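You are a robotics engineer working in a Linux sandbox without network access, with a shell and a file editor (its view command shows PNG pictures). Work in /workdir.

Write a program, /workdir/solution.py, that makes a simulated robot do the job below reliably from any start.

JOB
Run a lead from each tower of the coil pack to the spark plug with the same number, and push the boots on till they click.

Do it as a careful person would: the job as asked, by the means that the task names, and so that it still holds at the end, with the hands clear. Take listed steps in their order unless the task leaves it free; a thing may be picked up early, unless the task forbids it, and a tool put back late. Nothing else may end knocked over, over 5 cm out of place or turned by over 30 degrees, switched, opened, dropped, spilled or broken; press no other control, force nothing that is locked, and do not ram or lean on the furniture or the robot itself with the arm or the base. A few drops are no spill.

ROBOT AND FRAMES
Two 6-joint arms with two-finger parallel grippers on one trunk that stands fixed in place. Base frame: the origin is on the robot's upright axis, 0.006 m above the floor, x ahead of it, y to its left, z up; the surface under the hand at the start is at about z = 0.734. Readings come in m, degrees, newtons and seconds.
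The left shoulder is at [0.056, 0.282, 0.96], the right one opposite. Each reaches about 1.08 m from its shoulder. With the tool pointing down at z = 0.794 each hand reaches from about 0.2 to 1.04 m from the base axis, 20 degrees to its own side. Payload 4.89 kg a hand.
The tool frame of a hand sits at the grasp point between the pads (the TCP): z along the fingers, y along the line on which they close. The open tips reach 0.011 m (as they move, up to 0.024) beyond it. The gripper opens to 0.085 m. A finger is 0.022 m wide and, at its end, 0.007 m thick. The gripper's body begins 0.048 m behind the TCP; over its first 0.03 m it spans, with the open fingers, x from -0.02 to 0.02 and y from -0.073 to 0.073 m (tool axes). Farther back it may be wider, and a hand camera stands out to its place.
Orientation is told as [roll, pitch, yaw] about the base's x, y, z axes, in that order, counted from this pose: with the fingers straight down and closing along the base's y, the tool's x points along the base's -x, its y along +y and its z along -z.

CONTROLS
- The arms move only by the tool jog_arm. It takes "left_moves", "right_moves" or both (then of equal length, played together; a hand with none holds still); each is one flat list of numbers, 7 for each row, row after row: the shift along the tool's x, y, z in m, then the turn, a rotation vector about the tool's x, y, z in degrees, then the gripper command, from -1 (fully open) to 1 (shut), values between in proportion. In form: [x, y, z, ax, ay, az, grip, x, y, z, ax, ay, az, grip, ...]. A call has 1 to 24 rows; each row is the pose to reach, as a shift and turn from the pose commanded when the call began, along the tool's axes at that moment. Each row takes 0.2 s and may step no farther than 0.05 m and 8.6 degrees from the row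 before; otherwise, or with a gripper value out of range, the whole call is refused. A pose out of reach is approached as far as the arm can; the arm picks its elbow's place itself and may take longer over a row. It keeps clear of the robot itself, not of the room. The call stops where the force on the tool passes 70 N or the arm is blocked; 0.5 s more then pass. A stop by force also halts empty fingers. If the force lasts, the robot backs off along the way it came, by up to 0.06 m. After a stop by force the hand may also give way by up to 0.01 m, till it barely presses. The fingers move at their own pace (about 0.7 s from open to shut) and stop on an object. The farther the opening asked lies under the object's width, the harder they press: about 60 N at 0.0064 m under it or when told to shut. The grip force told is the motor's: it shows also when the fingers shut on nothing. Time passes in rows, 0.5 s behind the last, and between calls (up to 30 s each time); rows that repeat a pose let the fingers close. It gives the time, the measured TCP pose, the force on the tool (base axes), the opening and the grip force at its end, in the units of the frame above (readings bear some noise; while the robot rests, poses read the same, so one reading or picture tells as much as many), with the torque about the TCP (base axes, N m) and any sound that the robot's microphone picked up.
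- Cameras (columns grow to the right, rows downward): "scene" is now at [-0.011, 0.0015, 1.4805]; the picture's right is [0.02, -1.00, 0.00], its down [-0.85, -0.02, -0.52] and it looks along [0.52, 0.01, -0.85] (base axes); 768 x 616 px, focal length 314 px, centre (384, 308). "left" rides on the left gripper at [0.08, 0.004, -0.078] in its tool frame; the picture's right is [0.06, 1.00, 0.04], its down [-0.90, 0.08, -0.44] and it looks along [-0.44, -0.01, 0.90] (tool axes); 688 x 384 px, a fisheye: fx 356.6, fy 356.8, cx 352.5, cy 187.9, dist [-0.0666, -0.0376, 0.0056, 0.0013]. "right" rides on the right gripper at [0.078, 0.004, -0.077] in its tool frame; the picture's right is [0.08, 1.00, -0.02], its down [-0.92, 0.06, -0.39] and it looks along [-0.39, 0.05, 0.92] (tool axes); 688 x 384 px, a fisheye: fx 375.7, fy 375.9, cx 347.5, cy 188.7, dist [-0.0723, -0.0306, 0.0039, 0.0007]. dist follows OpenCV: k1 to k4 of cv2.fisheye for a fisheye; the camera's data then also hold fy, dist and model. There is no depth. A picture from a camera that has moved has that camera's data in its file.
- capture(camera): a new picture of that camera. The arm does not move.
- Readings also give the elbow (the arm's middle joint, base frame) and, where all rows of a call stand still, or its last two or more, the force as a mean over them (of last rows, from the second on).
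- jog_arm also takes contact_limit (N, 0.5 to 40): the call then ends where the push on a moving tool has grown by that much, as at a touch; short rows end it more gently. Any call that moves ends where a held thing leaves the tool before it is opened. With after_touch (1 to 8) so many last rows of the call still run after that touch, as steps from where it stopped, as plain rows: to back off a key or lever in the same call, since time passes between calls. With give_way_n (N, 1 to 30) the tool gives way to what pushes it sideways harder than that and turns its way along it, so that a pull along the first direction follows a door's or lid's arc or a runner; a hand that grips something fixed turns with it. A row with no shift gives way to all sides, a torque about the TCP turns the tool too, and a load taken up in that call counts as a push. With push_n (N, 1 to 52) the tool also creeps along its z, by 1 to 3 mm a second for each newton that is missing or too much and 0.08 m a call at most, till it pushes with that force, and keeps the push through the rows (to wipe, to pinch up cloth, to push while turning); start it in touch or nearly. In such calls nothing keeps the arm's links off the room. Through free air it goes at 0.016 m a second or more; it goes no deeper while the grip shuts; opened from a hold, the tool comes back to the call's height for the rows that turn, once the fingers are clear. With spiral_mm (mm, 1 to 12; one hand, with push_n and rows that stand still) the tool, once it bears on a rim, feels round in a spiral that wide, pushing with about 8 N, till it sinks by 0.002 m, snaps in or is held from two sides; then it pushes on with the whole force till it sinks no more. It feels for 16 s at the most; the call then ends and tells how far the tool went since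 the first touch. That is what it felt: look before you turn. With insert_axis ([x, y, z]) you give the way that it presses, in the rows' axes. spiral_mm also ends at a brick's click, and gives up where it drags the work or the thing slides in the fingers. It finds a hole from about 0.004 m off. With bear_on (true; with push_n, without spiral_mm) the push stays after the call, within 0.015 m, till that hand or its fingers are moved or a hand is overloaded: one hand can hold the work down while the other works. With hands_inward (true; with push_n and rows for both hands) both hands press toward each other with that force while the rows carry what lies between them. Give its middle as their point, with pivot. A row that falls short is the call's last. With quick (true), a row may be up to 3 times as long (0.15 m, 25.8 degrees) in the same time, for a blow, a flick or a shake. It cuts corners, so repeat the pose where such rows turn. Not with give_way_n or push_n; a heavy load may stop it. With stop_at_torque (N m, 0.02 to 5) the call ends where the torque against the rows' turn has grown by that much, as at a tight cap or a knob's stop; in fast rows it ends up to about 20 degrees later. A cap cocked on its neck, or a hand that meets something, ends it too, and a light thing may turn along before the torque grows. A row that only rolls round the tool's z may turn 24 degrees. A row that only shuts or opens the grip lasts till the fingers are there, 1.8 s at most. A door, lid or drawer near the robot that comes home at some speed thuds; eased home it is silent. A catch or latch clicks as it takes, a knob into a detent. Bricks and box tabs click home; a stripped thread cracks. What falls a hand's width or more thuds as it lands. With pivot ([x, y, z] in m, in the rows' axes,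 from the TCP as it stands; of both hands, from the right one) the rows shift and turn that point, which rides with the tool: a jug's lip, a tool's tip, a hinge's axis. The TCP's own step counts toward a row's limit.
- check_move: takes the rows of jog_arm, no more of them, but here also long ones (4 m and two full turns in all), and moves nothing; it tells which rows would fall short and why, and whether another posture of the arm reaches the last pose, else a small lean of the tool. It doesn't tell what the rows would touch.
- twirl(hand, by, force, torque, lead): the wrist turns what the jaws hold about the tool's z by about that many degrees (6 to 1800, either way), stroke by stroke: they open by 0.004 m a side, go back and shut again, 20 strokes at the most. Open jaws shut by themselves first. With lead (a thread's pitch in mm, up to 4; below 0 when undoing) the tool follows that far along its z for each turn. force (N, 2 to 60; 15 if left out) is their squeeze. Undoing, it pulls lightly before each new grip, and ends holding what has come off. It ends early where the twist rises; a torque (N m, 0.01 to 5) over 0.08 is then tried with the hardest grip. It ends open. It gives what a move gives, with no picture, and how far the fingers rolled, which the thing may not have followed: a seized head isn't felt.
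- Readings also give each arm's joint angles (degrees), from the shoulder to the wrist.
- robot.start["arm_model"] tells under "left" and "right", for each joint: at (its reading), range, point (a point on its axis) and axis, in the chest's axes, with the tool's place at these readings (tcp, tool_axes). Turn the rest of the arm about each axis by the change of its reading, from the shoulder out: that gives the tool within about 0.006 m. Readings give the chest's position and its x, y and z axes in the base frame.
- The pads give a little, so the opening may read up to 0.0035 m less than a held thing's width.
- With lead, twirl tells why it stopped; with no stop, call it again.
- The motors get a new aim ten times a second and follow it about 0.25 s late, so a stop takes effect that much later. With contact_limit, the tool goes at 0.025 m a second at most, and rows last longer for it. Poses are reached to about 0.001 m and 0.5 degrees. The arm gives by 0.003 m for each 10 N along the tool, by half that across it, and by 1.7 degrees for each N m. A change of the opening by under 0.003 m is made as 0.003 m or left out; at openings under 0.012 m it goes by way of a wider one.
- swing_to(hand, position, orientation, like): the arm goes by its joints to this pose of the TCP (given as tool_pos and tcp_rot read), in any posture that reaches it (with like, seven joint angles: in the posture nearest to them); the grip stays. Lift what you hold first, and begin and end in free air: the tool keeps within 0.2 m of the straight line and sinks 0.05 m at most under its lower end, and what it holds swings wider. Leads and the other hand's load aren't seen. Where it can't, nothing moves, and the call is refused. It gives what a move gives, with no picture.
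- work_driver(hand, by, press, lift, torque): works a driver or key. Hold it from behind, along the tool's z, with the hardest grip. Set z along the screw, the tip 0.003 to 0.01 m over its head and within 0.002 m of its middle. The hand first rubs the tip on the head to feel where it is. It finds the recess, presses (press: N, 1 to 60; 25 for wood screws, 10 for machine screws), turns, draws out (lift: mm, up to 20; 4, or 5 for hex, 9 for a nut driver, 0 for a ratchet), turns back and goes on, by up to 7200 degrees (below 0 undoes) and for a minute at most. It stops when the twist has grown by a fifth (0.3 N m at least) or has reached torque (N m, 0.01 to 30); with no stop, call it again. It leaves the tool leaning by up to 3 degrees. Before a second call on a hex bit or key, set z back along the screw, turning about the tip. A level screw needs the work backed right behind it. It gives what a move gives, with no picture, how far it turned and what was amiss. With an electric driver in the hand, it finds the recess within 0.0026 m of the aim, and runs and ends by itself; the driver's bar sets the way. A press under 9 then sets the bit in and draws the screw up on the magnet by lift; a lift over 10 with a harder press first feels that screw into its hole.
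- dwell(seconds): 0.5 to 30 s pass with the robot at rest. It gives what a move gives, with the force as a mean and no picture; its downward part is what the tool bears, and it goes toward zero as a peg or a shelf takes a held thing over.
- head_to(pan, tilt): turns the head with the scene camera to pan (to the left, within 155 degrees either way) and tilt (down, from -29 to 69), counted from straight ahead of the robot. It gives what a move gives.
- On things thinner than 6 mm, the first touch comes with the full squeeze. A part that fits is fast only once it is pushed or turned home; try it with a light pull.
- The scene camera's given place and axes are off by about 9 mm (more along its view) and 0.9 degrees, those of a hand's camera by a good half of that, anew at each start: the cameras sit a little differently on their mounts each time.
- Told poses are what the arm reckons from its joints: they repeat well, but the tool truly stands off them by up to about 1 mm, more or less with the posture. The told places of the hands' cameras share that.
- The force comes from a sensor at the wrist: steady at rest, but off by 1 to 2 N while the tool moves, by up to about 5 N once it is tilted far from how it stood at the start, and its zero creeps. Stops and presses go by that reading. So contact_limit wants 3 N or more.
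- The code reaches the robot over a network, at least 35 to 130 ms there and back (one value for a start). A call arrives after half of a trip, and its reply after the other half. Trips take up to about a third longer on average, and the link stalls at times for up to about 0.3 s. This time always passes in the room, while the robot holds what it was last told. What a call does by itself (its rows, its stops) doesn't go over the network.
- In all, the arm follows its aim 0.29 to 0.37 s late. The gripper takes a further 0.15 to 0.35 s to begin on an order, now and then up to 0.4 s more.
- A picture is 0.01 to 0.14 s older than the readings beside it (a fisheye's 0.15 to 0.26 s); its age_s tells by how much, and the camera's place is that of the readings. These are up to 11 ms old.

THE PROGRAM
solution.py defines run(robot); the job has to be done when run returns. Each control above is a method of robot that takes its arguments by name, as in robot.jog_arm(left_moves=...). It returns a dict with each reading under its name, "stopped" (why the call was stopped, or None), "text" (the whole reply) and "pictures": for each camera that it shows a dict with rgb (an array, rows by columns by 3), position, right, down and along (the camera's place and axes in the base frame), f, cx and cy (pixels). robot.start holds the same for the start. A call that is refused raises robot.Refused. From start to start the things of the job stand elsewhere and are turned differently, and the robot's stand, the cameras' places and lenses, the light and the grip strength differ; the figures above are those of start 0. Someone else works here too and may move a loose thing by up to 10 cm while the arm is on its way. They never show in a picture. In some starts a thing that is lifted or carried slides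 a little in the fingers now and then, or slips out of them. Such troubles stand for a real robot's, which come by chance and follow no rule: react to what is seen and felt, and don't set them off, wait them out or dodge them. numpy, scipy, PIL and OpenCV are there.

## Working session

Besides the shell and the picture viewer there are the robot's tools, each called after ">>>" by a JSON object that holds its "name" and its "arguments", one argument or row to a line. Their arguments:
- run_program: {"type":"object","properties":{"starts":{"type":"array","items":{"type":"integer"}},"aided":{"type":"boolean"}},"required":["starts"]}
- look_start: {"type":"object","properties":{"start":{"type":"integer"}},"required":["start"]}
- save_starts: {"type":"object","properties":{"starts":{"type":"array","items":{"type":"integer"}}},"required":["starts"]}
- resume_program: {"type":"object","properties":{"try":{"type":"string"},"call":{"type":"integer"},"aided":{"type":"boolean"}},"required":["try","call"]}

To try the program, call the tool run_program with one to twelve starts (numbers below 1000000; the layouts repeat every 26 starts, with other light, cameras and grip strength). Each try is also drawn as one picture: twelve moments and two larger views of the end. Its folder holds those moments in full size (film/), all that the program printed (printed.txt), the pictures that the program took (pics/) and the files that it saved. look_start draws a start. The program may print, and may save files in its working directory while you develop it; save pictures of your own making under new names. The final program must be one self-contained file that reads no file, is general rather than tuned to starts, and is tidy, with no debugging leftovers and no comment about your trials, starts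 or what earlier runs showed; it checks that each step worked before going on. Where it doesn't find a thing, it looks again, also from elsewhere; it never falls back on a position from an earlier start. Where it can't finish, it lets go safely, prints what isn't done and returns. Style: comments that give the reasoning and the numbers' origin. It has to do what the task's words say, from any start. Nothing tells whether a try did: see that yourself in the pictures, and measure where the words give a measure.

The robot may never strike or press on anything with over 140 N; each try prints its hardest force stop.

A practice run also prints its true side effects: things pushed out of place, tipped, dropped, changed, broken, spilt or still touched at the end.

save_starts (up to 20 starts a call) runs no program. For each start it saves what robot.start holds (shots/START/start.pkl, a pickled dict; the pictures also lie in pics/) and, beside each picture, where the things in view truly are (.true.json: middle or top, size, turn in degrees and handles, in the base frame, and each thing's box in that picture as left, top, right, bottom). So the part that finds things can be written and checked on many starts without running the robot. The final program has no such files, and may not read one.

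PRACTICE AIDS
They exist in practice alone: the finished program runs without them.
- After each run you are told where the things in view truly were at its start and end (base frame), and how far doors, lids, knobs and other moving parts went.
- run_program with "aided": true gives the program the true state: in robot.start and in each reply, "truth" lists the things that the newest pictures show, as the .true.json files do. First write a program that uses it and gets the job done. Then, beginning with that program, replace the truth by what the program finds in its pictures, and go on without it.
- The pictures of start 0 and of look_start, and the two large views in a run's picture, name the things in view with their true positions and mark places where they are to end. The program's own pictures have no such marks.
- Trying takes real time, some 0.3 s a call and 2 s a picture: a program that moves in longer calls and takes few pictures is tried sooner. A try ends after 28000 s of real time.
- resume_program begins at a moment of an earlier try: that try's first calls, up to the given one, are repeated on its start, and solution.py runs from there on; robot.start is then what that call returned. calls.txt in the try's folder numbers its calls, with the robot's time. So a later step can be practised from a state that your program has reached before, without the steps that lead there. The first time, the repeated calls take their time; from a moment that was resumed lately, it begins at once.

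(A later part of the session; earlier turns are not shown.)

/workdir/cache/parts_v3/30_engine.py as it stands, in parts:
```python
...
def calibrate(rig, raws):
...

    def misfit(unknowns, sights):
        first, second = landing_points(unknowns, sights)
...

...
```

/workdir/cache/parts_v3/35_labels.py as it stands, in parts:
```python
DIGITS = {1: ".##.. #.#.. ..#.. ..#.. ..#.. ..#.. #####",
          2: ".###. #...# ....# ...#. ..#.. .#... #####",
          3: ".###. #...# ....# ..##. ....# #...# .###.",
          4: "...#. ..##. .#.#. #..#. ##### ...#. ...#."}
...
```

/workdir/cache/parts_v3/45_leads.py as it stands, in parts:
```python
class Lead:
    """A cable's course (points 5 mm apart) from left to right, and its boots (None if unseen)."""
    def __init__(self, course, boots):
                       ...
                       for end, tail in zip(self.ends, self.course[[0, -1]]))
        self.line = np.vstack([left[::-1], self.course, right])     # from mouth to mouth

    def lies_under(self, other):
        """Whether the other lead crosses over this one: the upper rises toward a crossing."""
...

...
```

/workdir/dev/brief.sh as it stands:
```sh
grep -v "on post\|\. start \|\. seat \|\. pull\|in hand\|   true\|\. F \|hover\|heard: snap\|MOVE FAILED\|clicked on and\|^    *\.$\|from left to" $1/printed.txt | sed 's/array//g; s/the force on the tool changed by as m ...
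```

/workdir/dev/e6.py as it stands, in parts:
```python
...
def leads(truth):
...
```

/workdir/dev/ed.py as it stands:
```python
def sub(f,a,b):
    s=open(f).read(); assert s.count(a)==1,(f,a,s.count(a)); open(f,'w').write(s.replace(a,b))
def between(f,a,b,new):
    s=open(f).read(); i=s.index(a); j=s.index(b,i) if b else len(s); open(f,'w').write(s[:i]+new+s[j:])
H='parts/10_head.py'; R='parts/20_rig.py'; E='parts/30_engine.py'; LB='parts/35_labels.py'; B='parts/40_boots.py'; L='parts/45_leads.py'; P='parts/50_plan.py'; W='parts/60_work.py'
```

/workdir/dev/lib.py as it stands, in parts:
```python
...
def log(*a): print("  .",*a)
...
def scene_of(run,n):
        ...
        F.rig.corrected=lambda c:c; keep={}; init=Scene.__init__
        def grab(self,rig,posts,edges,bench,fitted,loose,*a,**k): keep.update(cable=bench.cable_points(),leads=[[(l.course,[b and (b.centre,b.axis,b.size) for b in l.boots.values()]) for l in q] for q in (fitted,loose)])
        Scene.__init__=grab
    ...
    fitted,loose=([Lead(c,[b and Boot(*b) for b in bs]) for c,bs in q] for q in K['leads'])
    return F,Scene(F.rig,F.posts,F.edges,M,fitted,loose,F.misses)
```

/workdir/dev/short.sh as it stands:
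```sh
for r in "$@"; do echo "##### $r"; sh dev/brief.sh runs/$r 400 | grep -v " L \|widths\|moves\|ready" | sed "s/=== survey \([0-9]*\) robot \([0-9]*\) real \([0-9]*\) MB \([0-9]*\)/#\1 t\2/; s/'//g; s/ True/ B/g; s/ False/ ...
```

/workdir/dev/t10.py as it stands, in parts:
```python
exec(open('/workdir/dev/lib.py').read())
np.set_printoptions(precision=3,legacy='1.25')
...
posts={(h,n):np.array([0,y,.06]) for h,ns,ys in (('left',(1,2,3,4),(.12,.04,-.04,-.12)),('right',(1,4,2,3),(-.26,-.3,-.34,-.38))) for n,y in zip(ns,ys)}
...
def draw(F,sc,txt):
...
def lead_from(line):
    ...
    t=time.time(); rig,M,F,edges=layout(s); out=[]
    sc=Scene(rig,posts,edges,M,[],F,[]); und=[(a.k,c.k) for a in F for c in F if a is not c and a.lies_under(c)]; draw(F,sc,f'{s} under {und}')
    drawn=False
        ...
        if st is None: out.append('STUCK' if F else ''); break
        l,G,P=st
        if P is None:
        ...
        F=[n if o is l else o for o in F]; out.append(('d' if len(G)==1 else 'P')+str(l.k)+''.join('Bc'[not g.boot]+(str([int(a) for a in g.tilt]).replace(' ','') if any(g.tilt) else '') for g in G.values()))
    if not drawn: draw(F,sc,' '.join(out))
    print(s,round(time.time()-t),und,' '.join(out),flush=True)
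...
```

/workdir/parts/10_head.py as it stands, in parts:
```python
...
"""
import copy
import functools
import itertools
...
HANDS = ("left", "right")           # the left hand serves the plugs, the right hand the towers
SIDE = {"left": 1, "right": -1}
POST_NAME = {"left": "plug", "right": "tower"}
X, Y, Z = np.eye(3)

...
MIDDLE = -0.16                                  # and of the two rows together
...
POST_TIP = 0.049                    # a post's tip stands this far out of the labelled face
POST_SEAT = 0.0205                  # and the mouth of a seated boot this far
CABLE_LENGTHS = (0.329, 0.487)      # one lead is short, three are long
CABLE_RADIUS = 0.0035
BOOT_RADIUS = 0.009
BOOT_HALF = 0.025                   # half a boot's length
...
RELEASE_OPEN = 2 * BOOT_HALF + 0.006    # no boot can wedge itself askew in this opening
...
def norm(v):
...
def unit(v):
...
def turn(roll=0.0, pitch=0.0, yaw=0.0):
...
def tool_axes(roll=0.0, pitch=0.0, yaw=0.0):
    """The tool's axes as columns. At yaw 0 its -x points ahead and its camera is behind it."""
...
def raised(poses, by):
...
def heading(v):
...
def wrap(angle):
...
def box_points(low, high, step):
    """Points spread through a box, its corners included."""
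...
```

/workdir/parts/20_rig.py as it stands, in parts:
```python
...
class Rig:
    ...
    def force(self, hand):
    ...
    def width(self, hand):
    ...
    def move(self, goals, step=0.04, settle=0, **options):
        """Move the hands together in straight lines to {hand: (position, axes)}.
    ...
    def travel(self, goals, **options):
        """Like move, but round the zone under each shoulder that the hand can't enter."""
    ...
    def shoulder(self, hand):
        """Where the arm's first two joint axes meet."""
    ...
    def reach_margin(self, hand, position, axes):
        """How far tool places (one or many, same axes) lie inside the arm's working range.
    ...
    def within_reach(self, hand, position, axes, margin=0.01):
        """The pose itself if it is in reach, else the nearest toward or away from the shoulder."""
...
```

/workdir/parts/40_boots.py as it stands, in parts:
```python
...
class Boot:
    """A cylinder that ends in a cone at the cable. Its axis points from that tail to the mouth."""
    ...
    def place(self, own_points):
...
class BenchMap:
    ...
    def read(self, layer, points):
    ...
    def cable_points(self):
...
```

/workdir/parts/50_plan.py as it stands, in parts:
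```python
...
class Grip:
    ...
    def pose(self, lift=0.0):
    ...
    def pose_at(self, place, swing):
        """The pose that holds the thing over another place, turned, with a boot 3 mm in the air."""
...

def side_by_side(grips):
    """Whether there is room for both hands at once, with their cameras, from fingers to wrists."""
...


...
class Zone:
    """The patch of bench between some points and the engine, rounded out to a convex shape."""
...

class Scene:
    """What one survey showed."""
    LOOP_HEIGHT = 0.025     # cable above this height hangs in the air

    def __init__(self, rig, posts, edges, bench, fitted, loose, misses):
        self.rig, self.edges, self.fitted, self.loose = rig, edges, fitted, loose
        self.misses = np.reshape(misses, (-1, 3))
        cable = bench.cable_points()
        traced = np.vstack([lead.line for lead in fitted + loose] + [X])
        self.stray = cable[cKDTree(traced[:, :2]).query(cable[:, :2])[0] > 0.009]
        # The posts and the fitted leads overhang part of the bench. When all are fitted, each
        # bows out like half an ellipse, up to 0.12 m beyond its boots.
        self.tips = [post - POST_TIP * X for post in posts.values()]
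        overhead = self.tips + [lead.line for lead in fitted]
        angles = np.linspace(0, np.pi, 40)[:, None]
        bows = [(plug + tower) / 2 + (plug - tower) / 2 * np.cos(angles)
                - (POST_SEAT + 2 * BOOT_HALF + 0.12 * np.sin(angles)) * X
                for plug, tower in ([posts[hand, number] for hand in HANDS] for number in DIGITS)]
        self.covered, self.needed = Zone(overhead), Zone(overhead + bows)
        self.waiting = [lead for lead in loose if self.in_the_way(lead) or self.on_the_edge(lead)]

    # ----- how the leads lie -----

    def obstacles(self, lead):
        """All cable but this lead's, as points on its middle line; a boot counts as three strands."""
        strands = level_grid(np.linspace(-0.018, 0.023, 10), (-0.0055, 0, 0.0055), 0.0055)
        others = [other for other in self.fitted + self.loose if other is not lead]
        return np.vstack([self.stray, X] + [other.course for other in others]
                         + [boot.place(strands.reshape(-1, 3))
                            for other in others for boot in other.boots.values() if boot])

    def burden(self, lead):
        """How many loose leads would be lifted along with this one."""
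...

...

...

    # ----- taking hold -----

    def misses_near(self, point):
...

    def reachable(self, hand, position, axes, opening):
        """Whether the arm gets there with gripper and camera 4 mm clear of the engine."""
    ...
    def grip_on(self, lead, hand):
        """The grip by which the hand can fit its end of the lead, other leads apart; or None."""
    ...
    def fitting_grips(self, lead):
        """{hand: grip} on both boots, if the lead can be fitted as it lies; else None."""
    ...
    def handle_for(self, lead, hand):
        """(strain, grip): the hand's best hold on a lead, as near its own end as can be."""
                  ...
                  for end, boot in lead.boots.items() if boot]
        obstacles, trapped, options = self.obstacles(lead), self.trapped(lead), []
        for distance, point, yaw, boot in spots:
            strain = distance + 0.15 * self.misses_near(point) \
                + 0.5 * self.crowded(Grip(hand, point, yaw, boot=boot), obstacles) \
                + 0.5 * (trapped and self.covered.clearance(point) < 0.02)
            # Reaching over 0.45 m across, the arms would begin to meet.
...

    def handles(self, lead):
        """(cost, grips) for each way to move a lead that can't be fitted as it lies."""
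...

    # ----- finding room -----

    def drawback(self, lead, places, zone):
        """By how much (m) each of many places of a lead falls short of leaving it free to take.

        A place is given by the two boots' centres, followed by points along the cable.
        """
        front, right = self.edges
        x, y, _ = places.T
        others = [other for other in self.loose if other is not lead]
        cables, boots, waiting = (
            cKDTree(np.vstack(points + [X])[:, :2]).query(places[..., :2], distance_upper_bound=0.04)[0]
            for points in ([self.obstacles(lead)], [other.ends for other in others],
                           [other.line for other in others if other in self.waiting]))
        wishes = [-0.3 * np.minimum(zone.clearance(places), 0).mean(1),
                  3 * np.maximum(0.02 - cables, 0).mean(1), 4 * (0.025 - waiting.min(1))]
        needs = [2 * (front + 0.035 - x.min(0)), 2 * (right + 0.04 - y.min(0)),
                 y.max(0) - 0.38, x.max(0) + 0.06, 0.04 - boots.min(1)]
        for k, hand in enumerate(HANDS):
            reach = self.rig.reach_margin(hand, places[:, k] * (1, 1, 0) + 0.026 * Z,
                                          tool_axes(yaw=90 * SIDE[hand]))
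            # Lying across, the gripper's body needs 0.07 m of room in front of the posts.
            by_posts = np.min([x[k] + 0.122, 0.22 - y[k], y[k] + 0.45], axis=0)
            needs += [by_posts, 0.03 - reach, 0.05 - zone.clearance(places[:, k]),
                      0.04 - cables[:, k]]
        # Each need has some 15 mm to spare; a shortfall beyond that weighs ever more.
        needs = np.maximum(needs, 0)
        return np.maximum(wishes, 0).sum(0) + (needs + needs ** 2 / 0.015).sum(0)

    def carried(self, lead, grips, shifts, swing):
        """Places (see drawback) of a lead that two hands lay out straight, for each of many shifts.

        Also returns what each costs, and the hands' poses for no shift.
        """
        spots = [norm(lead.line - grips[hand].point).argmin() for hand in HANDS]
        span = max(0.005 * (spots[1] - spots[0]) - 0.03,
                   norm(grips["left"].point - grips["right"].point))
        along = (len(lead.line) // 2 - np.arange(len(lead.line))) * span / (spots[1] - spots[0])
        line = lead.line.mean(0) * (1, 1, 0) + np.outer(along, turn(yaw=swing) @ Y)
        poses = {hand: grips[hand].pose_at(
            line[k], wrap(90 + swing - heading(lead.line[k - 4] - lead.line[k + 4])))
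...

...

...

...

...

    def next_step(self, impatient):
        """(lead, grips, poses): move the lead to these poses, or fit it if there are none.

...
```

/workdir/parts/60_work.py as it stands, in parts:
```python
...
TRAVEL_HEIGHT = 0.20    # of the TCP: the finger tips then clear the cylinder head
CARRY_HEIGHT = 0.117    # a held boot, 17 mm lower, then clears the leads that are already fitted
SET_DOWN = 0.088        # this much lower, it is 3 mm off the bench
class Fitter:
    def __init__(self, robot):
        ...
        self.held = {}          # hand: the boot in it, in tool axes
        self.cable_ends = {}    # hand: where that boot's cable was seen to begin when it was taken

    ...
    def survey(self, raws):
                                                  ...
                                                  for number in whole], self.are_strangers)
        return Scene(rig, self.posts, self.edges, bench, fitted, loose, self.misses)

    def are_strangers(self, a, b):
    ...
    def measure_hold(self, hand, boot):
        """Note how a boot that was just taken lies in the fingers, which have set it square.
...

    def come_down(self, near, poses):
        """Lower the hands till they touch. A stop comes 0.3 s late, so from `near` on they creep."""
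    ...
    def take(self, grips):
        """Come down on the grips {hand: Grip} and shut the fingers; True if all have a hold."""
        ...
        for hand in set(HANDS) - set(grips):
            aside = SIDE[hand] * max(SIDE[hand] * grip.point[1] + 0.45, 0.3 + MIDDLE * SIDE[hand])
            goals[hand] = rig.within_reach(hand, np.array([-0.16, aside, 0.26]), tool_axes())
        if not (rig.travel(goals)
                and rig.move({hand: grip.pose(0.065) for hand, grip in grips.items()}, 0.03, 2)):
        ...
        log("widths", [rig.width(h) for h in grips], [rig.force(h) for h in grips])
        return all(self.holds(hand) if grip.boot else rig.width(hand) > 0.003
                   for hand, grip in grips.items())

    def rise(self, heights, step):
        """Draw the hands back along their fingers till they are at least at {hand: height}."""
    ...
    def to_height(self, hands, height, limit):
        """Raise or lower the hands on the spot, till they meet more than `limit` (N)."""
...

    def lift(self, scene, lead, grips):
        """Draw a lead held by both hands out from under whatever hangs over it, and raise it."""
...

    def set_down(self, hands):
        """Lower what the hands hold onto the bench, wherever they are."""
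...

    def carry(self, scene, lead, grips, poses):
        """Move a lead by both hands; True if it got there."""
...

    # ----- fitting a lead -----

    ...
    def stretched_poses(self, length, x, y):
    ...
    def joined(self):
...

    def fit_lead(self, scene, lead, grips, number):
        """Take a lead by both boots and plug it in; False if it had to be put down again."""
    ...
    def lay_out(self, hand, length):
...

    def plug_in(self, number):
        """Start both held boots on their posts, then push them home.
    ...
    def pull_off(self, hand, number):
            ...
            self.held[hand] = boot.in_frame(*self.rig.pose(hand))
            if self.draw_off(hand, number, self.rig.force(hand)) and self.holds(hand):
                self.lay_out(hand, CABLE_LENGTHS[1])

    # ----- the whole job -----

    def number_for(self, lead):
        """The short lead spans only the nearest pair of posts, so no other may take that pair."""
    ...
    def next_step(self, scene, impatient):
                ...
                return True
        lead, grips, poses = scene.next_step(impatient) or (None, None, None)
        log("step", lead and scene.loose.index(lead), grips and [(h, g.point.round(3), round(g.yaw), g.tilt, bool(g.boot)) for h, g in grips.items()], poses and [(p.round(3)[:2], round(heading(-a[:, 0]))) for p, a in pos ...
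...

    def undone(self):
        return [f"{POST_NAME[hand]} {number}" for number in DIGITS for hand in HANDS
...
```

View /workdir/view/a.jpg

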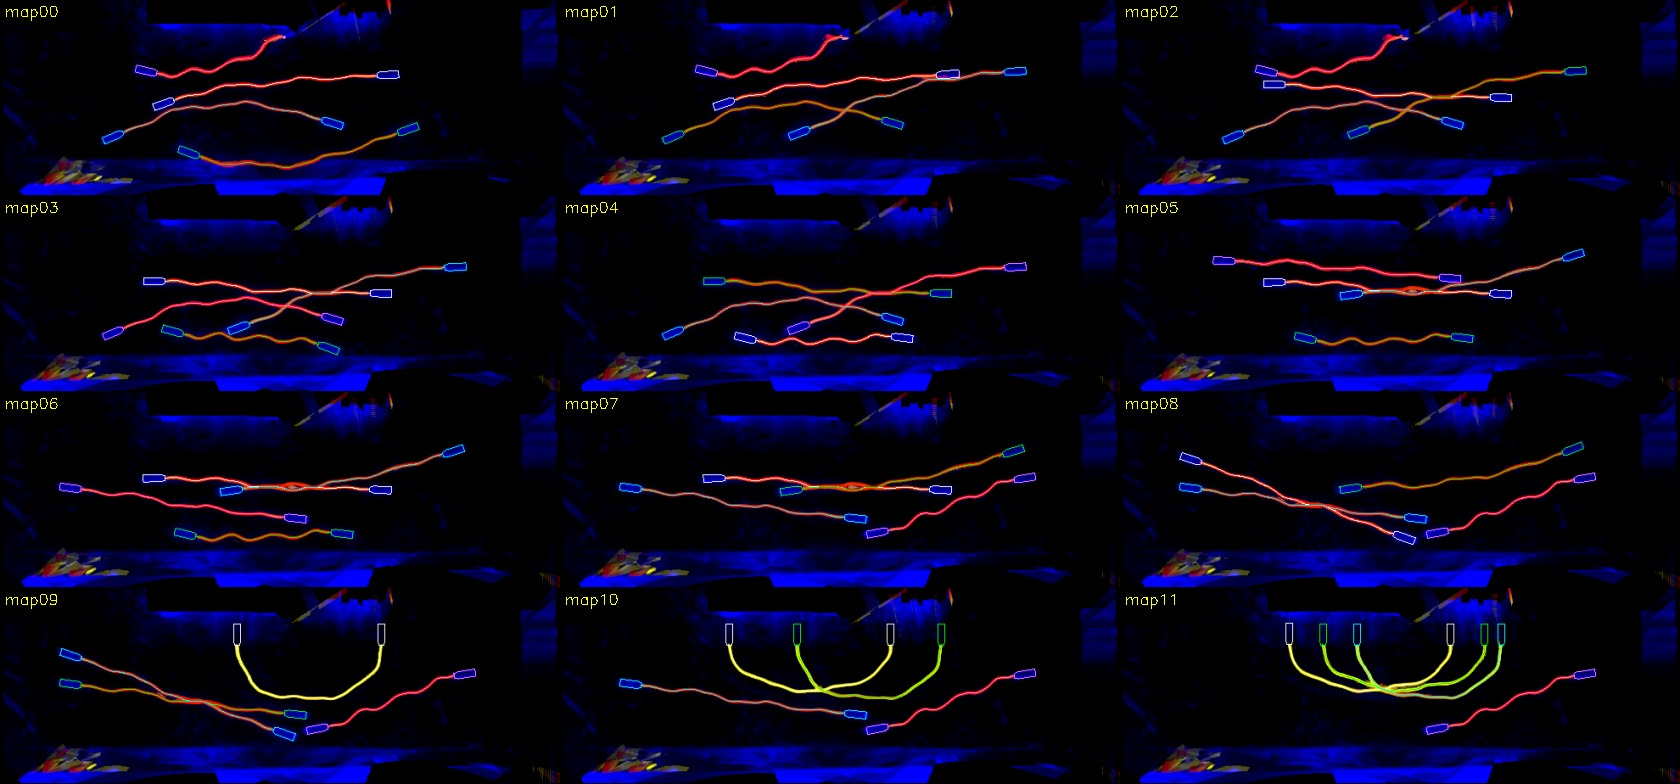

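View /workdir/view/b.jpg

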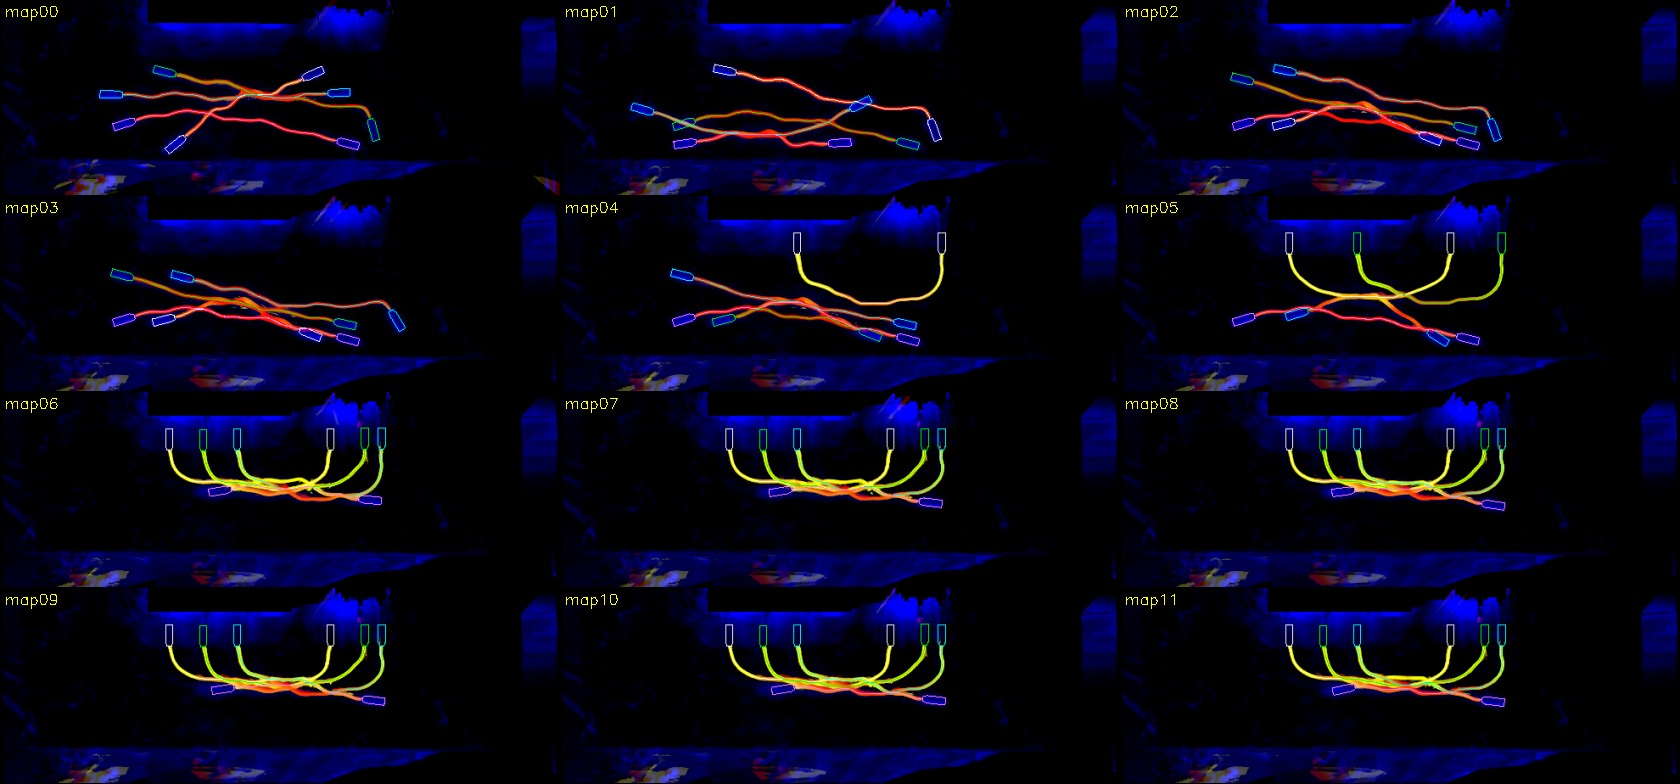

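```bash
cd /workdir && cp -r parts cache/parts_v4 && sed -n '360,372p' runs/022_start43/printed.txt | cut -c1-200; grep -n "in hand\|shift" runs/022_start43/printed.txt | tail -8; cat > /tmp/e.py <<'EOF'
exec(open('dev/ed.py').read())
sub(H,'''SIDE = {"left": 1, "right": -1}
''','''SIDE = {"left": 1, "right": -1}
OTHER = {"left": "right", "right": "left"}
''')
sub(L,'''     # from mouth to mouth
''','''     # from mouth to mouth
        self.age = 0        # for how many rounds it has lain like this
''')
between(L,'    def lies_under(self','    def misfit(','''    def shares_a_boot_with(self, other):
        return any(a and b and norm(a.centre - b.centre) < 0.01
                   for a in self.boots.values() for b in other.boots.values())

    def lies_under(self, other):
        """Whether the other lead lies on this one anywhere.

        Where they meet, the upper one is higher, but by hardly more than the map's noise. So it
        counts for as much as a cable's thickness which of them was laid down later.
        """
        gap, nearest = cKDTree(other.line[:, :2]).query(self.line[:, :2])
        offset = other.line[nearest] - self.line
        side = np.cross(unit(np.gradient(self.line, axis=0)), offset)[:, 2]
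        for run in ndimage.find_objects(ndimage.label(gap < 0.035)[0]):
            apart = np.abs(side[run]) > 0.008
            higher = offset[run][apart, 2].sum() / max(apart.sum(), 1) \\
                + 2 * CABLE_RADIUS * np.sign(self.age - other.age)
            crosses = side[run].min() < -0.004 and side[run].max() > 0.004
            if gap[run].min() < 0.008 and higher > (0 if crosses else 0.001):
                return True
        return False

''')
between(P,'class Scene:','    # ----- how the leads lie','''class Scene:
    """What one survey showed."""
    LOOP_HEIGHT = 0.025     # cable above this height hangs in the air

    def __init__(self, rig, posts, edges, cable, fitted, loose, misses):
        """`fitted` is {number: lead}; `cable` holds points on all the cable that was seen."""
        self.rig, self.posts, self.edges, self.loose = rig, posts, edges, loose
        self.fitted = list(fitted.values())
        self.misses = np.reshape(misses, (-1, 3))
        traced = np.vstack([lead.line for lead in self.fitted + loose] + [X])
        self.stray = cable[cKDTree(traced[:, :2]).query(cable[:, :2])[0] > 0.009]
        # The posts and the fitted leads overhang part of the bench. Each further lead will bow
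        # out like half an ellipse, 0.12 m beyond its boots.
        tips = [post - POST_TIP * X for post in posts.values()]
        self.overhead = tips + [lead.line for lead in self.fitted]
        angles = np.linspace(0, np.pi, 40)[:, None]
        self.bows = {}
        for number in set(DIGITS) - set(fitted):
            plug, tower = (posts[hand, number] for hand in HANDS)
            self.bows[number] = (plug + tower) / 2 + (plug - tower) / 2 * np.cos(angles) \\
                - (POST_SEAT + 2 * BOOT_HALF + 0.12 * np.sin(angles)) * X
        self.under_posts, self.covered = Zone(tips), Zone(self.overhead)
        self.needed = Zone(self.overhead + list(self.bows.values()))

    def number_for(self, lead):
        """The short lead spans only the nearest pair of posts, so no other may take that pair."""
        numbers = sorted(DIGITS, key=lambda n: norm(self.posts["left", n] - self.posts["right", n]))
        numbers = numbers[:1] if lead.length < np.mean(CABLE_LENGTHS) else numbers[1:]
        return next((number for number in numbers if number in self.bows), None)

''')
between(P,'    def burden(self','    # ----- taking hold','''    def riders(self, lead):
        """The loose leads that would be lifted along with this one."""
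        return {other for other in self.loose if other is not lead and lead.lies_under(other)}

    def trapped(self, lead):
        return any(lead.lies_under(other) for other in self.fitted)

    def on_the_edge(self, lead):
        return lead.line[:, 0].min() < self.edges[0] + 0.005

    def in_the_way(self, lead, zone):
        """Whether this lead would be shut in if fitted leads were to overhang the zone."""
        free = all(self.grip_on(lead, hand) for hand in HANDS)
        return zone.clearance(lead.ends if free else lead.line).min() < 0.03

    def way_out(self, lead, zone, hand):
        """How far the hand, from where it is, can draw the lead toward the robot and out of a zone."""
        position, axes = self.rig.pose(hand)
        spot = lead.line[norm((lead.line - position) * (0.1, 1, 0)).argmin()]
        way = 0.0
        while zone.clearance(lead.line + (position[0] - spot[0] - way) * X).min() < 0.025 \\
                and self.rig.reach_margin(hand, position - (way + 0.01) * X, axes) > 0.004:
            way += 0.01
        return way

''')
sub(P,'''        obstacles, trapped, options = self.obstacles(lead), self.trapped(lead), []
        for distance, point, yaw, boot in spots:
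            strain = distance + 0.15 * self.misses_near(point) \\
''','''        obstacles, trapped, options = self.obstacles(lead), self.trapped(lead), []
        for distance, point, yaw, boot in spots:
            unsure = self.misses_near(point) + (point[2] > self.LOOP_HEIGHT) + (not lead.boots[hand])
            strain = distance + 0.15 * unsure \\
''')
between(P,'    def handles(self',None,'''    # ----- finding room -----

    def drawback(self, lead, lines, zone, spared):
        """By how much (m) each of many places of a lead's line falls short of being a good one.

        Its boots have to be free to take and outside the zone, and it must not lie on the leads
        that are to be `spared`.
        """
        front, right = self.edges
        places = np.concatenate([lines[:, [5, -6]], lines[:, ::4]], axis=1)     # the boots first
        x, y, _ = places.T
        others = [other for other in self.loose if other is not lead]
        cables, boots, spared = (
            cKDTree(np.vstack(points + [X])[:, :2]).query(places[..., :2], distance_upper_bound=0.04)[0]
            for points in ([self.obstacles(lead)], [other.ends for other in others],
                           [other.line for other in others if other in spared]))
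        wishes = [2 * (0.025 - cables.min(1)), 5 * np.maximum(0.025 - cables, 0).mean(1),
                  6 * (0.025 - spared.min(1))]
        needs = [1.5 * (front + 0.05 - x.min(0)), 1.5 * (right + 0.05 - y.min(0)),
                 y.max(0) - 0.38, x.max(0) + 0.06, 0.04 - boots.min(1)]
        for k, hand in enumerate(HANDS):
            reach = self.rig.reach_margin(hand, places[:, k] * (1, 1, 0) + 0.026 * Z,
                                          tool_axes(yaw=90 * SIDE[hand]))
            # Lying across, the gripper's body needs 0.07 m of room in front of the posts.
            by_posts = np.min([x[k] + 0.122, 0.22 - y[k], y[k] + 0.45], axis=0)
            needs += [by_posts, 0.03 - reach, 0.05 - zone.clearance(places[:, k]),
                      0.04 - cables[:, k]]
        if zone is not self.covered:
            # A lead that has to wait had better be out of the way of all that are still to come.
            clearance = self.needed.clearance(places)
            wishes += [0.4 * (0.05 - clearance[:, :2].min(1)), -0.3 * np.minimum(clearance, 0).mean(1)]
        # Each need has some 15 mm to spare; a shortfall beyond that weighs ever more.
        needs = np.maximum(needs, 0)
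        return np.maximum(wishes, 0).sum(0) + (needs + needs ** 2 / 0.015).sum(0)

    def room_for(self, lead, grips, zone, spared):
        """(drawback, the hands' poses) of the best place in which to lay a lead out straight."""
        spots = {hand: norm(lead.line - grip.point).argmin() for hand, grip in grips.items()}
        shifts = box_points((-0.26, -0.4, 0.0), (0.2, 0.4, 0.0), 0.0101)
        shifts = shifts[norm(shifts) > 0.025]
        middle, spacing, effort = lead.line.mean(0) * (1, 1, 0), 0.0048, 0.03 * norm(shifts)
        if len(grips) == 2:
            # The hands leave 30 mm of slack, so that the cable is never pulled taut.
            steps = spots["right"] - spots["left"]
            spacing = max(0.005 * steps - 0.03, norm(grips["left"].point - grips["right"].point)) / steps
        else:
            # A single hand begins over the far end, which must not lie far across.
            hand, = grips
            across = SIDE[hand] * (self.rig.shoulder(hand) - middle - shifts)[:, 1] + lead.length / 2
            effort += 2 * np.maximum(across - 0.5, 0)
        along = spacing * (len(lead.line) // 2 - np.arange(len(lead.line)))
        options = []
        for swing in range(-32, 33, 4):
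            line = middle + np.outer(along, turn(yaw=swing) @ Y)
            turns = {hand: wrap(90 + swing - heading(lead.line[k - 4] - lead.line[k + 4]))
                     for hand, k in spots.items()}
            # The wrist can't turn on through its limit, which lies half a turn from straight ahead.
            if all(abs(grip.yaw + turns[hand]) < 180 for hand, grip in grips.items()):
                poses = {hand: grip.pose_at(line[spots[hand]], turns[hand])
                         for hand, grip in grips.items()}
                costs = effort + self.drawback(lead, shifts[:, None] + line, zone, spared)
                options += zip(costs, shifts, itertools.repeat(poses))
        for cost, shift, poses in sorted(options, key=lambda option: option[0])[:1500]:
            poses = {hand: (position + shift, axes) for hand, (position, axes) in poses.items()}
            if all(self.reachable(hand, *pose, RELEASE_OPEN) for hand, pose in poses.items()):
                return cost, poses
        return np.inf, None

    # ----- choosing the next step -----

    def moves_of(self, lead, zone, spared):
        """(cost, Step) for each way of bringing a lead to a better place."""
        grips = self.fitting_grips(lead)
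        present = self.drawback(lead, lead.line[None], zone, spared)[0] if grips else np.inf
        handles = [(0.0, grips[hand]) if grips else self.handle_for(lead, hand) for hand in HANDS]
        grips = {grip.hand: grip for _, grip in handles if grip}
        holds = []
        if len(grips) == 2 and all(lead.boots.values()) and side_by_side(grips):
            # Two hands place a lead best, but what lies on it comes along. From one, it slides off.
            holds.append((0.2 * sum(strain for strain, _ in handles) + 0.2 * len(self.riders(lead)),
                          "carry", grips))
        for strain, grip in handles:
            if grip is None:
                continue
            by_its_end = norm(grip.point - lead.ends[HANDS.index(grip.hand)]) < 0.1
            # Dragged this far out, a lead's lagging ends have just come clear of the engine.
            way = min(-0.17, np.vstack(self.overhead)[:, 0].min() - 0.04) - grip.point[0]
            if by_its_end and (way > -0.03 or self.under_posts.clearance(lead.line).min() > 0.01):
                holds.append((0.06 + 0.2 * strain, "hoist", {grip.hand: grip}))
            elif abs(way) > 0.03:
                yield 0.2 + 0.2 * strain - 0.3 * norm(lead.ends - grip.point).min(), Step(
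                    "drag", lead, {grip.hand: grip}, {grip.hand: grip.pose_at(grip.point + way * X, 0)})
        for strain, action, hold in holds:
            cost, poses = self.room_for(lead.whole(), hold, zone, spared)
            if cost < present - 0.02:
                yield cost + strain, Step(action, lead, hold, poses)

    def next_step(self, impatient):
        """The Step that brings the next lead nearest to being fitted; None if there is none.

        A fitted lead hangs low over the bench and would shut in the boots under it. So the leads
        in its way are first laid elsewhere, the upper ones before those under them. So is any that
        might slide off the bench, and last the lead itself, if its boots can't be taken as it lies.
        """
        plans = []
        for goal in self.loose:
            number = self.number_for(goal)
            zone = Zone(self.overhead + [self.bows[number]]) if number else self.needed
            grips = number and self.fitting_grips(goal)
            first = self.riders(goal) | {lead for lead in self.loose if lead is not goal and (
                self.on_the_edge(lead) or self.in_the_way(lead, zone))}
            for _ in self.loose:
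                first = first.union(*map(self.riders, first))
            # Of two that take as many moves, the one nearer the engine goes first.
            plans.append((len(first) + (not grips) - goal.line[:, 0].mean(), goal, grips, first, zone))
        plans.sort(key=lambda plan: plan[0])
        log("plans", [(self.loose.index(p[1]), p[1].age, bool(p[2]), [self.loose.index(l) for l in p[3]], [self.loose.index(l) for l in self.riders(p[1])]) for p in plans])
        fits = [Step("fit", goal, grips, None) for _, goal, grips, _, _ in plans if grips]
        for _, goal, grips, first, zone in [] if impatient and fits else plans:
            if grips and not first:
                return Step("fit", goal, grips, None)
            moves = [(cost + len(self.riders(lead)) - 0.5 * self.on_the_edge(lead), step)
                     for lead in self.loose if lead in (first or {goal})
                     for cost, step in self.moves_of(lead, self.covered if lead is goal else zone,
                                                     first | {goal})]
            log("moves", [(round(m[0], 3), self.loose.index(m[1].lead), m[1].action) for m in moves])
            if moves:
                return min(moves, key=lambda move: move[0])[1]
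        return fits[0] if fits else None


''')
sub(P,'''def side_by_side(grips):''','''# What to do with a lead ("fit", "carry", "hoist" or "drag"), by which grips, and to which poses.
Step = collections.namedtuple("Step", "action lead grips poses")


def side_by_side(grips):''')
sub(H,'import copy\n','import collections\nimport copy\n')
sub(L,'''    def shares_a_boot_with(''','''    def whole(self):
        """The lead itself, or if one end is out of sight, the longest that it might be."""
        hidden = [end for end, boot in zip((0, -1), self.boots.values()) if boot is None]
        if len(hidden) != 1 or self.length > CABLE_LENGTHS[1]:
            return self
        course = self.course[::1 if hidden[0] else -1]
        beyond = course[-1] + (CABLE_LENGTHS[1] - self.length) * unit(course[-1] - course[0])
        return Lead(np.vstack([course, beyond]), (*filter(None, self.boots.values()), None))

    def shares_a_boot_with(''')

sub(W,'''        self.cable_ends = {} ''','''        self.leads = []         # all leads of the last survey
        self.cable_ends = {} ''')
sub(W,'''        return Scene(rig, self.posts, self.edges, bench, fitted, loose, self.misses)
''','''        for lead in fitted + loose:
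            lead.age = max((old.age + 1 for old in self.leads if lead.shares_a_boot_with(old)),
                           default=0)
        self.leads = fitted + loose
        return Scene(rig, self.posts, self.edges, bench.cable_points(), dict(zip(whole, fitted)),
                     loose, self.misses)
''')
sub(W,'''            aside = SIDE[hand] * max(SIDE[hand] * grip.point[1] + 0.45, 0.3 + MIDDLE * SIDE[hand])
            goals[hand] = rig.within_reach(hand, np.array([-0.16, aside, 0.26]), tool_axes())
''','''            goals[hand] = self.aside(hand, grips[OTHER[hand]].point)
''')
sub(W,'''    def come_down(self''','''    def aside(self, hand, point):
        """A pose for an idle hand that leaves the other one the middle of the bench and a point."""
        out = max(SIDE[hand] * (point[1] - MIDDLE) + 0.45, 0.5)
        return self.rig.within_reach(hand, np.array([-0.16, MIDDLE + SIDE[hand] * out, 0.26]),
                                     tool_axes())

    def come_down(self''')
sub(W,'''else rig.width(hand) > 0.003
''','''else 0.003 < rig.width(hand) < 0.009
''')
between(W,'    def lift(self','    def set_down(','''    def draw_out(self, scene, lead, zone):
        """Draw a lead held by both hands toward the robot, till it is out of a zone."""
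        rig = self.rig
        ways = {hand: scene.way_out(lead, zone, hand) for hand in HANDS}
        return not any(ways.values()) or rig.move(
            {hand: (rig.pose(hand)[0] - way * X, rig.pose(hand)[1]) for hand, way in ways.items()},
            0.005, contact_limit=15)

    def lift(self, scene, lead):
        """Raise a lead by both hands, out from under the posts and the fitted leads."""
        if scene.under_posts.clearance(lead.line).min() < 0.025 and not (
                self.to_height(HANDS, 0.042, 15) and self.draw_out(scene, lead, scene.under_posts)):
            return False
        # Fitted leads give way upward, so the lead needn't be swept low over the loose ones.
        return self.to_height(HANDS, CARRY_HEIGHT, 15) \\
            and (not scene.trapped(lead) or self.draw_out(scene, lead, scene.covered))

''')
between(W,'    def carry(self','    # ----- fitting a lead','''    def lay_out(self, hand, pose, length):
        """Hoist a lead by one end till it hangs free, and lay it down straight, ending at a pose."""
        rig, other = self.rig, OTHER[hand]
        position, axes = rig.pose(hand)
        outward = unit(pose[1][:, 0] * (1, 1, 0) * np.sign(pose[1][1, 0]) * SIDE[hand])
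        # The hand goes outward about as far as it comes down, so the loose end is never pushed.
        top = rig.within_reach(hand, pose[0] - (length - 0.05) * outward + length * Z, pose[1])
        self.rise({other: TRAVEL_HEIGHT}, 0.03)
        rig.travel({other: self.aside(other, top[0])})
        # Going up toward the lead's middle peels it off the bench, with little dragging.
        above = np.array([-0.19, position[1] - SIDE[hand] * length / 4, top[0][2]])
        laid = rig.move({hand: rig.within_reach(hand, above, axes)}, 0.02, contact_limit=12) \\
            and rig.travel({hand: top}, step=0.015)
        laid &= rig.move(raised({hand: pose}, 0.025), 0.012)
        self.set_down([hand])
        return laid

    def move_lead(self, scene, step):
        """Carry, hoist or drag a lead; True if it got to its place."""
        rig, (action, lead, grips, poses) = self.rig, step
        if not self.take(grips):
            return False
        if action == "drag":
            moved = rig.move({hand: grip.pose(0.025) for hand, grip in grips.items()}, 0.005,
                             contact_limit=12) and rig.move(raised(poses, 0.02), 0.005, contact_limit=12)
            self.set_down(grips)
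            return moved
        if action == "hoist":
            return self.lay_out(*grips, *poses.values(), lead.whole().length)
        moved = self.lift(scene, lead) and rig.move(raised(poses, SET_DOWN), 0.01, contact_limit=15)
        self.put_down(lead.length)
        return moved

    def put_down(self, length):
        """Set a lead down on the spot; if it hangs from one hand only, in front of the fitted ones."""
        hands = [hand for hand in HANDS if self.rig.opening[hand] == 0 and self.rig.width(hand) > 0.003]
        if len(hands) == 2:
            self.set_down(hands)
        elif hands:
            hand, = hands
            poses = self.stretched_poses(length, -0.22, MIDDLE + 0.12 * SIDE[hand])
            self.lay_out(hand, raised(poses, -SET_DOWN)[hand], length)

''')
between(W,'    def fit_lead(self','    def plug_in(self','''    def fit_lead(self, scene, step):
        """Take a lead by both boots and plug it in; False if it had to be put down again."""
        rig, lead, number = self.rig, step.lead, scene.number_for(step.lead)
        if not self.take(step.grips):
            return False
        for hand, grip in step.grips.items():
            self.measure_hold(hand, grip.boot)
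        if self.lift(scene, lead):
            lifted = {hand: rig.pose(hand) for hand in HANDS}
            middle = np.mean([self.posts[hand, number][1] for hand in HANDS])
            if rig.travel(self.stretched_poses(lead.length, -0.18, middle), step=0.015):
                if self.joined():
                    if self.plug_in(number):
                        return True
                elif all(map(self.holds, HANDS)):
                    print("these two boots are not on one lead")
                    self.strangers.append(np.array([position - (CARRY_HEIGHT - BOOT_RADIUS) * Z
                                                    for position, _ in lifted.values()]))
            if self.to_height(HANDS, CARRY_HEIGHT, 15) and all(map(self.holds, HANDS)):
                rig.travel(lifted, step=0.015)
        print("putting the lead down to take it anew")
        self.put_down(lead.length)
        return False

''')
sub(W,'''            if self.draw_off(hand, number, self.rig.force(hand)) and self.holds(hand):
                self.lay_out(hand, CABLE_LENGTHS[1])
''','''            if self.draw_off(hand, number, self.rig.force(hand)):
                self.put_down(CABLE_LENGTHS[1])
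''')
between(W,'    def number_for(self','    def next_step(self','')
between(W,'        lead, grips, poses = scene.next_step','    def undone(self','''        step = scene.next_step(impatient)
        log("step", *([step.action, scene.loose.index(step.lead), [(h[0], g.point.round(3), round(g.yaw), [int(a) for a in g.tilt if any(g.tilt)], bool(g.boot)) for h, g in step.grips.items()], step.poses and [(p.round(3)[:2], round(heading(-a[:, 0]))) for p, a in step.poses.values()]] if step else []))
        if step and not (self.fit_lead if step.action == "fit" else self.move_lead)(scene, step):
            log("MISS")
            self.misses += [grip.point for grip in step.grips.values()]
        return step is not None

''')
f='dev/t10.py'
s=open(f).read().replace('Scene(rig,posts,edges,M,[],F,[])','Scene(rig,posts,edges,np.zeros((0,3)),FIT,F,[])').replace('out=[]\n    sc=','out=[]; FIT={}\n    sc='); open(f,'w').write(s)
between(f,'        l,G,P=st',"    if not drawn: draw(F,sc,' '.join(out))",'''        act,l,G,P=st
        for o in F+list(FIT.values()): o.age+=1
        if P is None:
            n=sc.number_for(l); b=sc.bows[n]-.02*Z
            if len(FIT)==2 and not drawn: draw(F+list(FIT.values()),sc,' '.join(o[:2] for o in out)); drawn=True
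            FIT[n]=Lead(b,[Boot(posts[h,n]-.0455*X,X) for h in HANDS]); FIT[n].k=l.k
            F=[o for o in F if o is not l]; out.append(f'F{l.k}'+'t'*sc.trapped(l)+'!'*len(sc.riders(l))); continue
        pt={h:P[h][0]+P[h][1]@g.axes.T@(g.point-g.position) for h,g in G.items()}
        if act=='drag':
            (h,g),=G.items(); line=l.line+pt[h]-g.point; line[:,0]+=np.minimum(5*norm(l.line-g.point)**3,.7*(g.point-pt[h])[0])
        elif act=='hoist':
            (h,g),=G.items(); w=l.whole(); k=norm(w.line-g.point).argmin(); d=unit((P[h][1]@g.axes.T@(w.line[k+4]-w.line[k-4]))*(1,1,0))
            line=pt[h]+np.outer(np.arange(len(w.line))-k,d)*.0049
        else:
            k=[norm(l.line-G[h].point).argmin() for h in HANDS]
            line=pt['left']+np.outer((np.arange(len(l.line))-k[0])/(k[1]-k[0]),pt['right']-pt['left'])
        if V: print('move',[(h,g.point,round(g.yaw),g.tilt,bool(g.boot),pt[h]) for h,g in G.items()])
        line[:,2]=.0045
        n=lead_from(line); n.k=l.k
        F=[n if o is l else o for o in F]; out.append(act[0]+str(l.k)+'!'*len(sc.riders(l))+''.join('Bc'[not g.boot]+('/' if any(g.tilt) else '') for g in G.values()))
''')
sub('dev/lib.py',"keep.update(cable=bench.cable_points(),leads=[[(l.course,[b and (b.centre,b.axis,b.size) for b in l.boots.values()]) for l in q] for q in (fitted,loose)])","keep.update(cable=bench,nums=list(fitted),leads=[[(l.course,[b and (b.centre,b.axis,b.size) for b in l.boots.values()]) for l in q] for q in (fitted.values(),loose)])")
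sub('dev/lib.py',"Scene(F.rig,F.posts,F.edges,M,fitted,loose,F.misses)","Scene(F.rig,F.posts,F.edges,K['cable'],dict(zip(K['nums'],fitted)),loose,F.misses)")
s=open('dev/short.sh').read().replace('moves\\|ready','moves\\|ready\\|plans\\|click heard'); open('dev/short.sh','w').write(s)
EOF
python /tmp/e.py; rm -f cache/S_*; (python dev/t10.py 0 1 2 3 4 5 6 7 8 9 10 11 12 > /tmp/a.txt 2>&1 &  python dev/t10.py -b 13 14 15 16 17 18 19 20 21 22 23 24 25 > /tmp/b.txt 2>&1; wait); cat /tmp/a.txt /tmp/b.txt
```

```text
  . seat right 28.5 [-47.5216  -0.4462   2.8   ]
  . seat right 30.2 [-49.3322  -0.9062   4.1   ]
  . seat right 32.0 [-49.2367  -1.1083   5.5   ]
  . seat right 34.6 [-49.7277  -0.6973   6.7   ]
  . seated right 0 50 34.6 [-3.2792  0.973   0.7   ]
  . threaded right 1.1
  . REPLY 1128.2 None ['heard: pop'] [('left', array([-0.0633,  0.1195,  0.0756]), array([2.2, 1.4, 4.3]), 0.0175)]
putting the lead down to take it anew
  . MISS
  . on post [0.     0.1201 0.0591] -0.064 0.0
  . on post [ 0.0005 -0.3789  0.0603] -0.073 0.87
  . on post [ 0.0005 -0.3389  0.0603] -0.071 0.86
  . on post [-0.     -0.04    0.0591] -0.072 0.86
313:  . in hand left [0.0003 0.0006 0.0173] [-0.9999 -0.0018 -0.0154] 0.983 0.92
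314:  . in hand right [-0.0005 -0.      0.0172] [-0.9999 -0.0013 -0.0129] 0.976 0.93
318:  . shift left -0.6
319:  . shift right 0.0
384:  . in hand left [0.0007 0.0004 0.0176] [-1.     -0.0027 -0.0036] 0.98 0.96
385:  . in hand right [-0.0001 -0.      0.0174] [-0.9999 -0.0013 -0.015 ] 0.976 0.93
390:  . shift left -1.2
391:  . shift right 0.2
0 19 [] c2BB/ c3B/B c0Bc/ F0 c2BB F1t F2 F3 
1 9 [] c1Bc c0Bc F3 F0t F2 F1 
2 1 [(1, 2)] c0B/c F0 F3t F2t F1 
3 1 [(3, 1)] c0BB/ F0 F1t F3 F2 
4 11 [(0, 3)] c2B/B d1B c1B/B F1 F2t F3 F0 
5 6 [(2, 0)] d0c h0c c2Bc F2 F3t F0 c1BB/ F1 
6 23 [(0, 3), (3, 2)] c2BB/ c3c/B/ c0Bc/ F1 F0t F3 F2 
7 5 [(0, 1), (2, 1)] c1Bc F0 F2t F1t F3 
8 3 [(1, 3), (2, 1), (2, 3)] h3B/ c0B/c F0 F1t F3 F2t 
9 7 [(2, 1)] c0B/B d3c/ F3 F1t F2t F0 
10 13 [(2, 0)] d0c c0cB c2B/B F1 F2t F3 F0 
11 9 [(0, 3)] h3B c0Bc F2 F3 c1BB F0t F1 
12 12 [(1, 0), (1, 3)] c0Bc d3c/ c3BB c1cB F1 F0t F3 F2 
13 12 [] c2BB/ c0Bc F1 F2 c3BB F0t F3 
14 4 [] d3c c3c/B F3 F1 F0t F2 
15 2 [] h2B F2 F0t F1 F3 
16 1 [(1, 3)] c0B/B/ F0 F2t F3 F1 
17 14 [(1, 0)] c2B/B d0c c0B/B c1B/B/ F1 F0 F3t F2 
18 8 [] d0B/ h0B F0 F3t F2t F1 
19 34 [(1, 2), (2, 0), (2, 3), (3, 0), (3, 2)] c0Bc c0BB h2!B c3B/B F0 F3t F1 F2 
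20 6 [(2, 1)] c0Bc h1B F1 c2Bc F2 F0 F3 
21 10 [] c1B/B c0Bc/ F0 F1 h3B F3 c2BB/ F2 
22 14 [(2, 0)] c1B/B c0BB c2BB/ F2 F0 F3t F1 
23 8 [(0, 3), (1, 2), (2, 0)] F3 c0BB h2B F0 F2 c1BB/ F1 
24 5 [] c1c/B F0 F3 F1 c2BB/ F2 
25 1 [] F3 F1 F0t F2 
```

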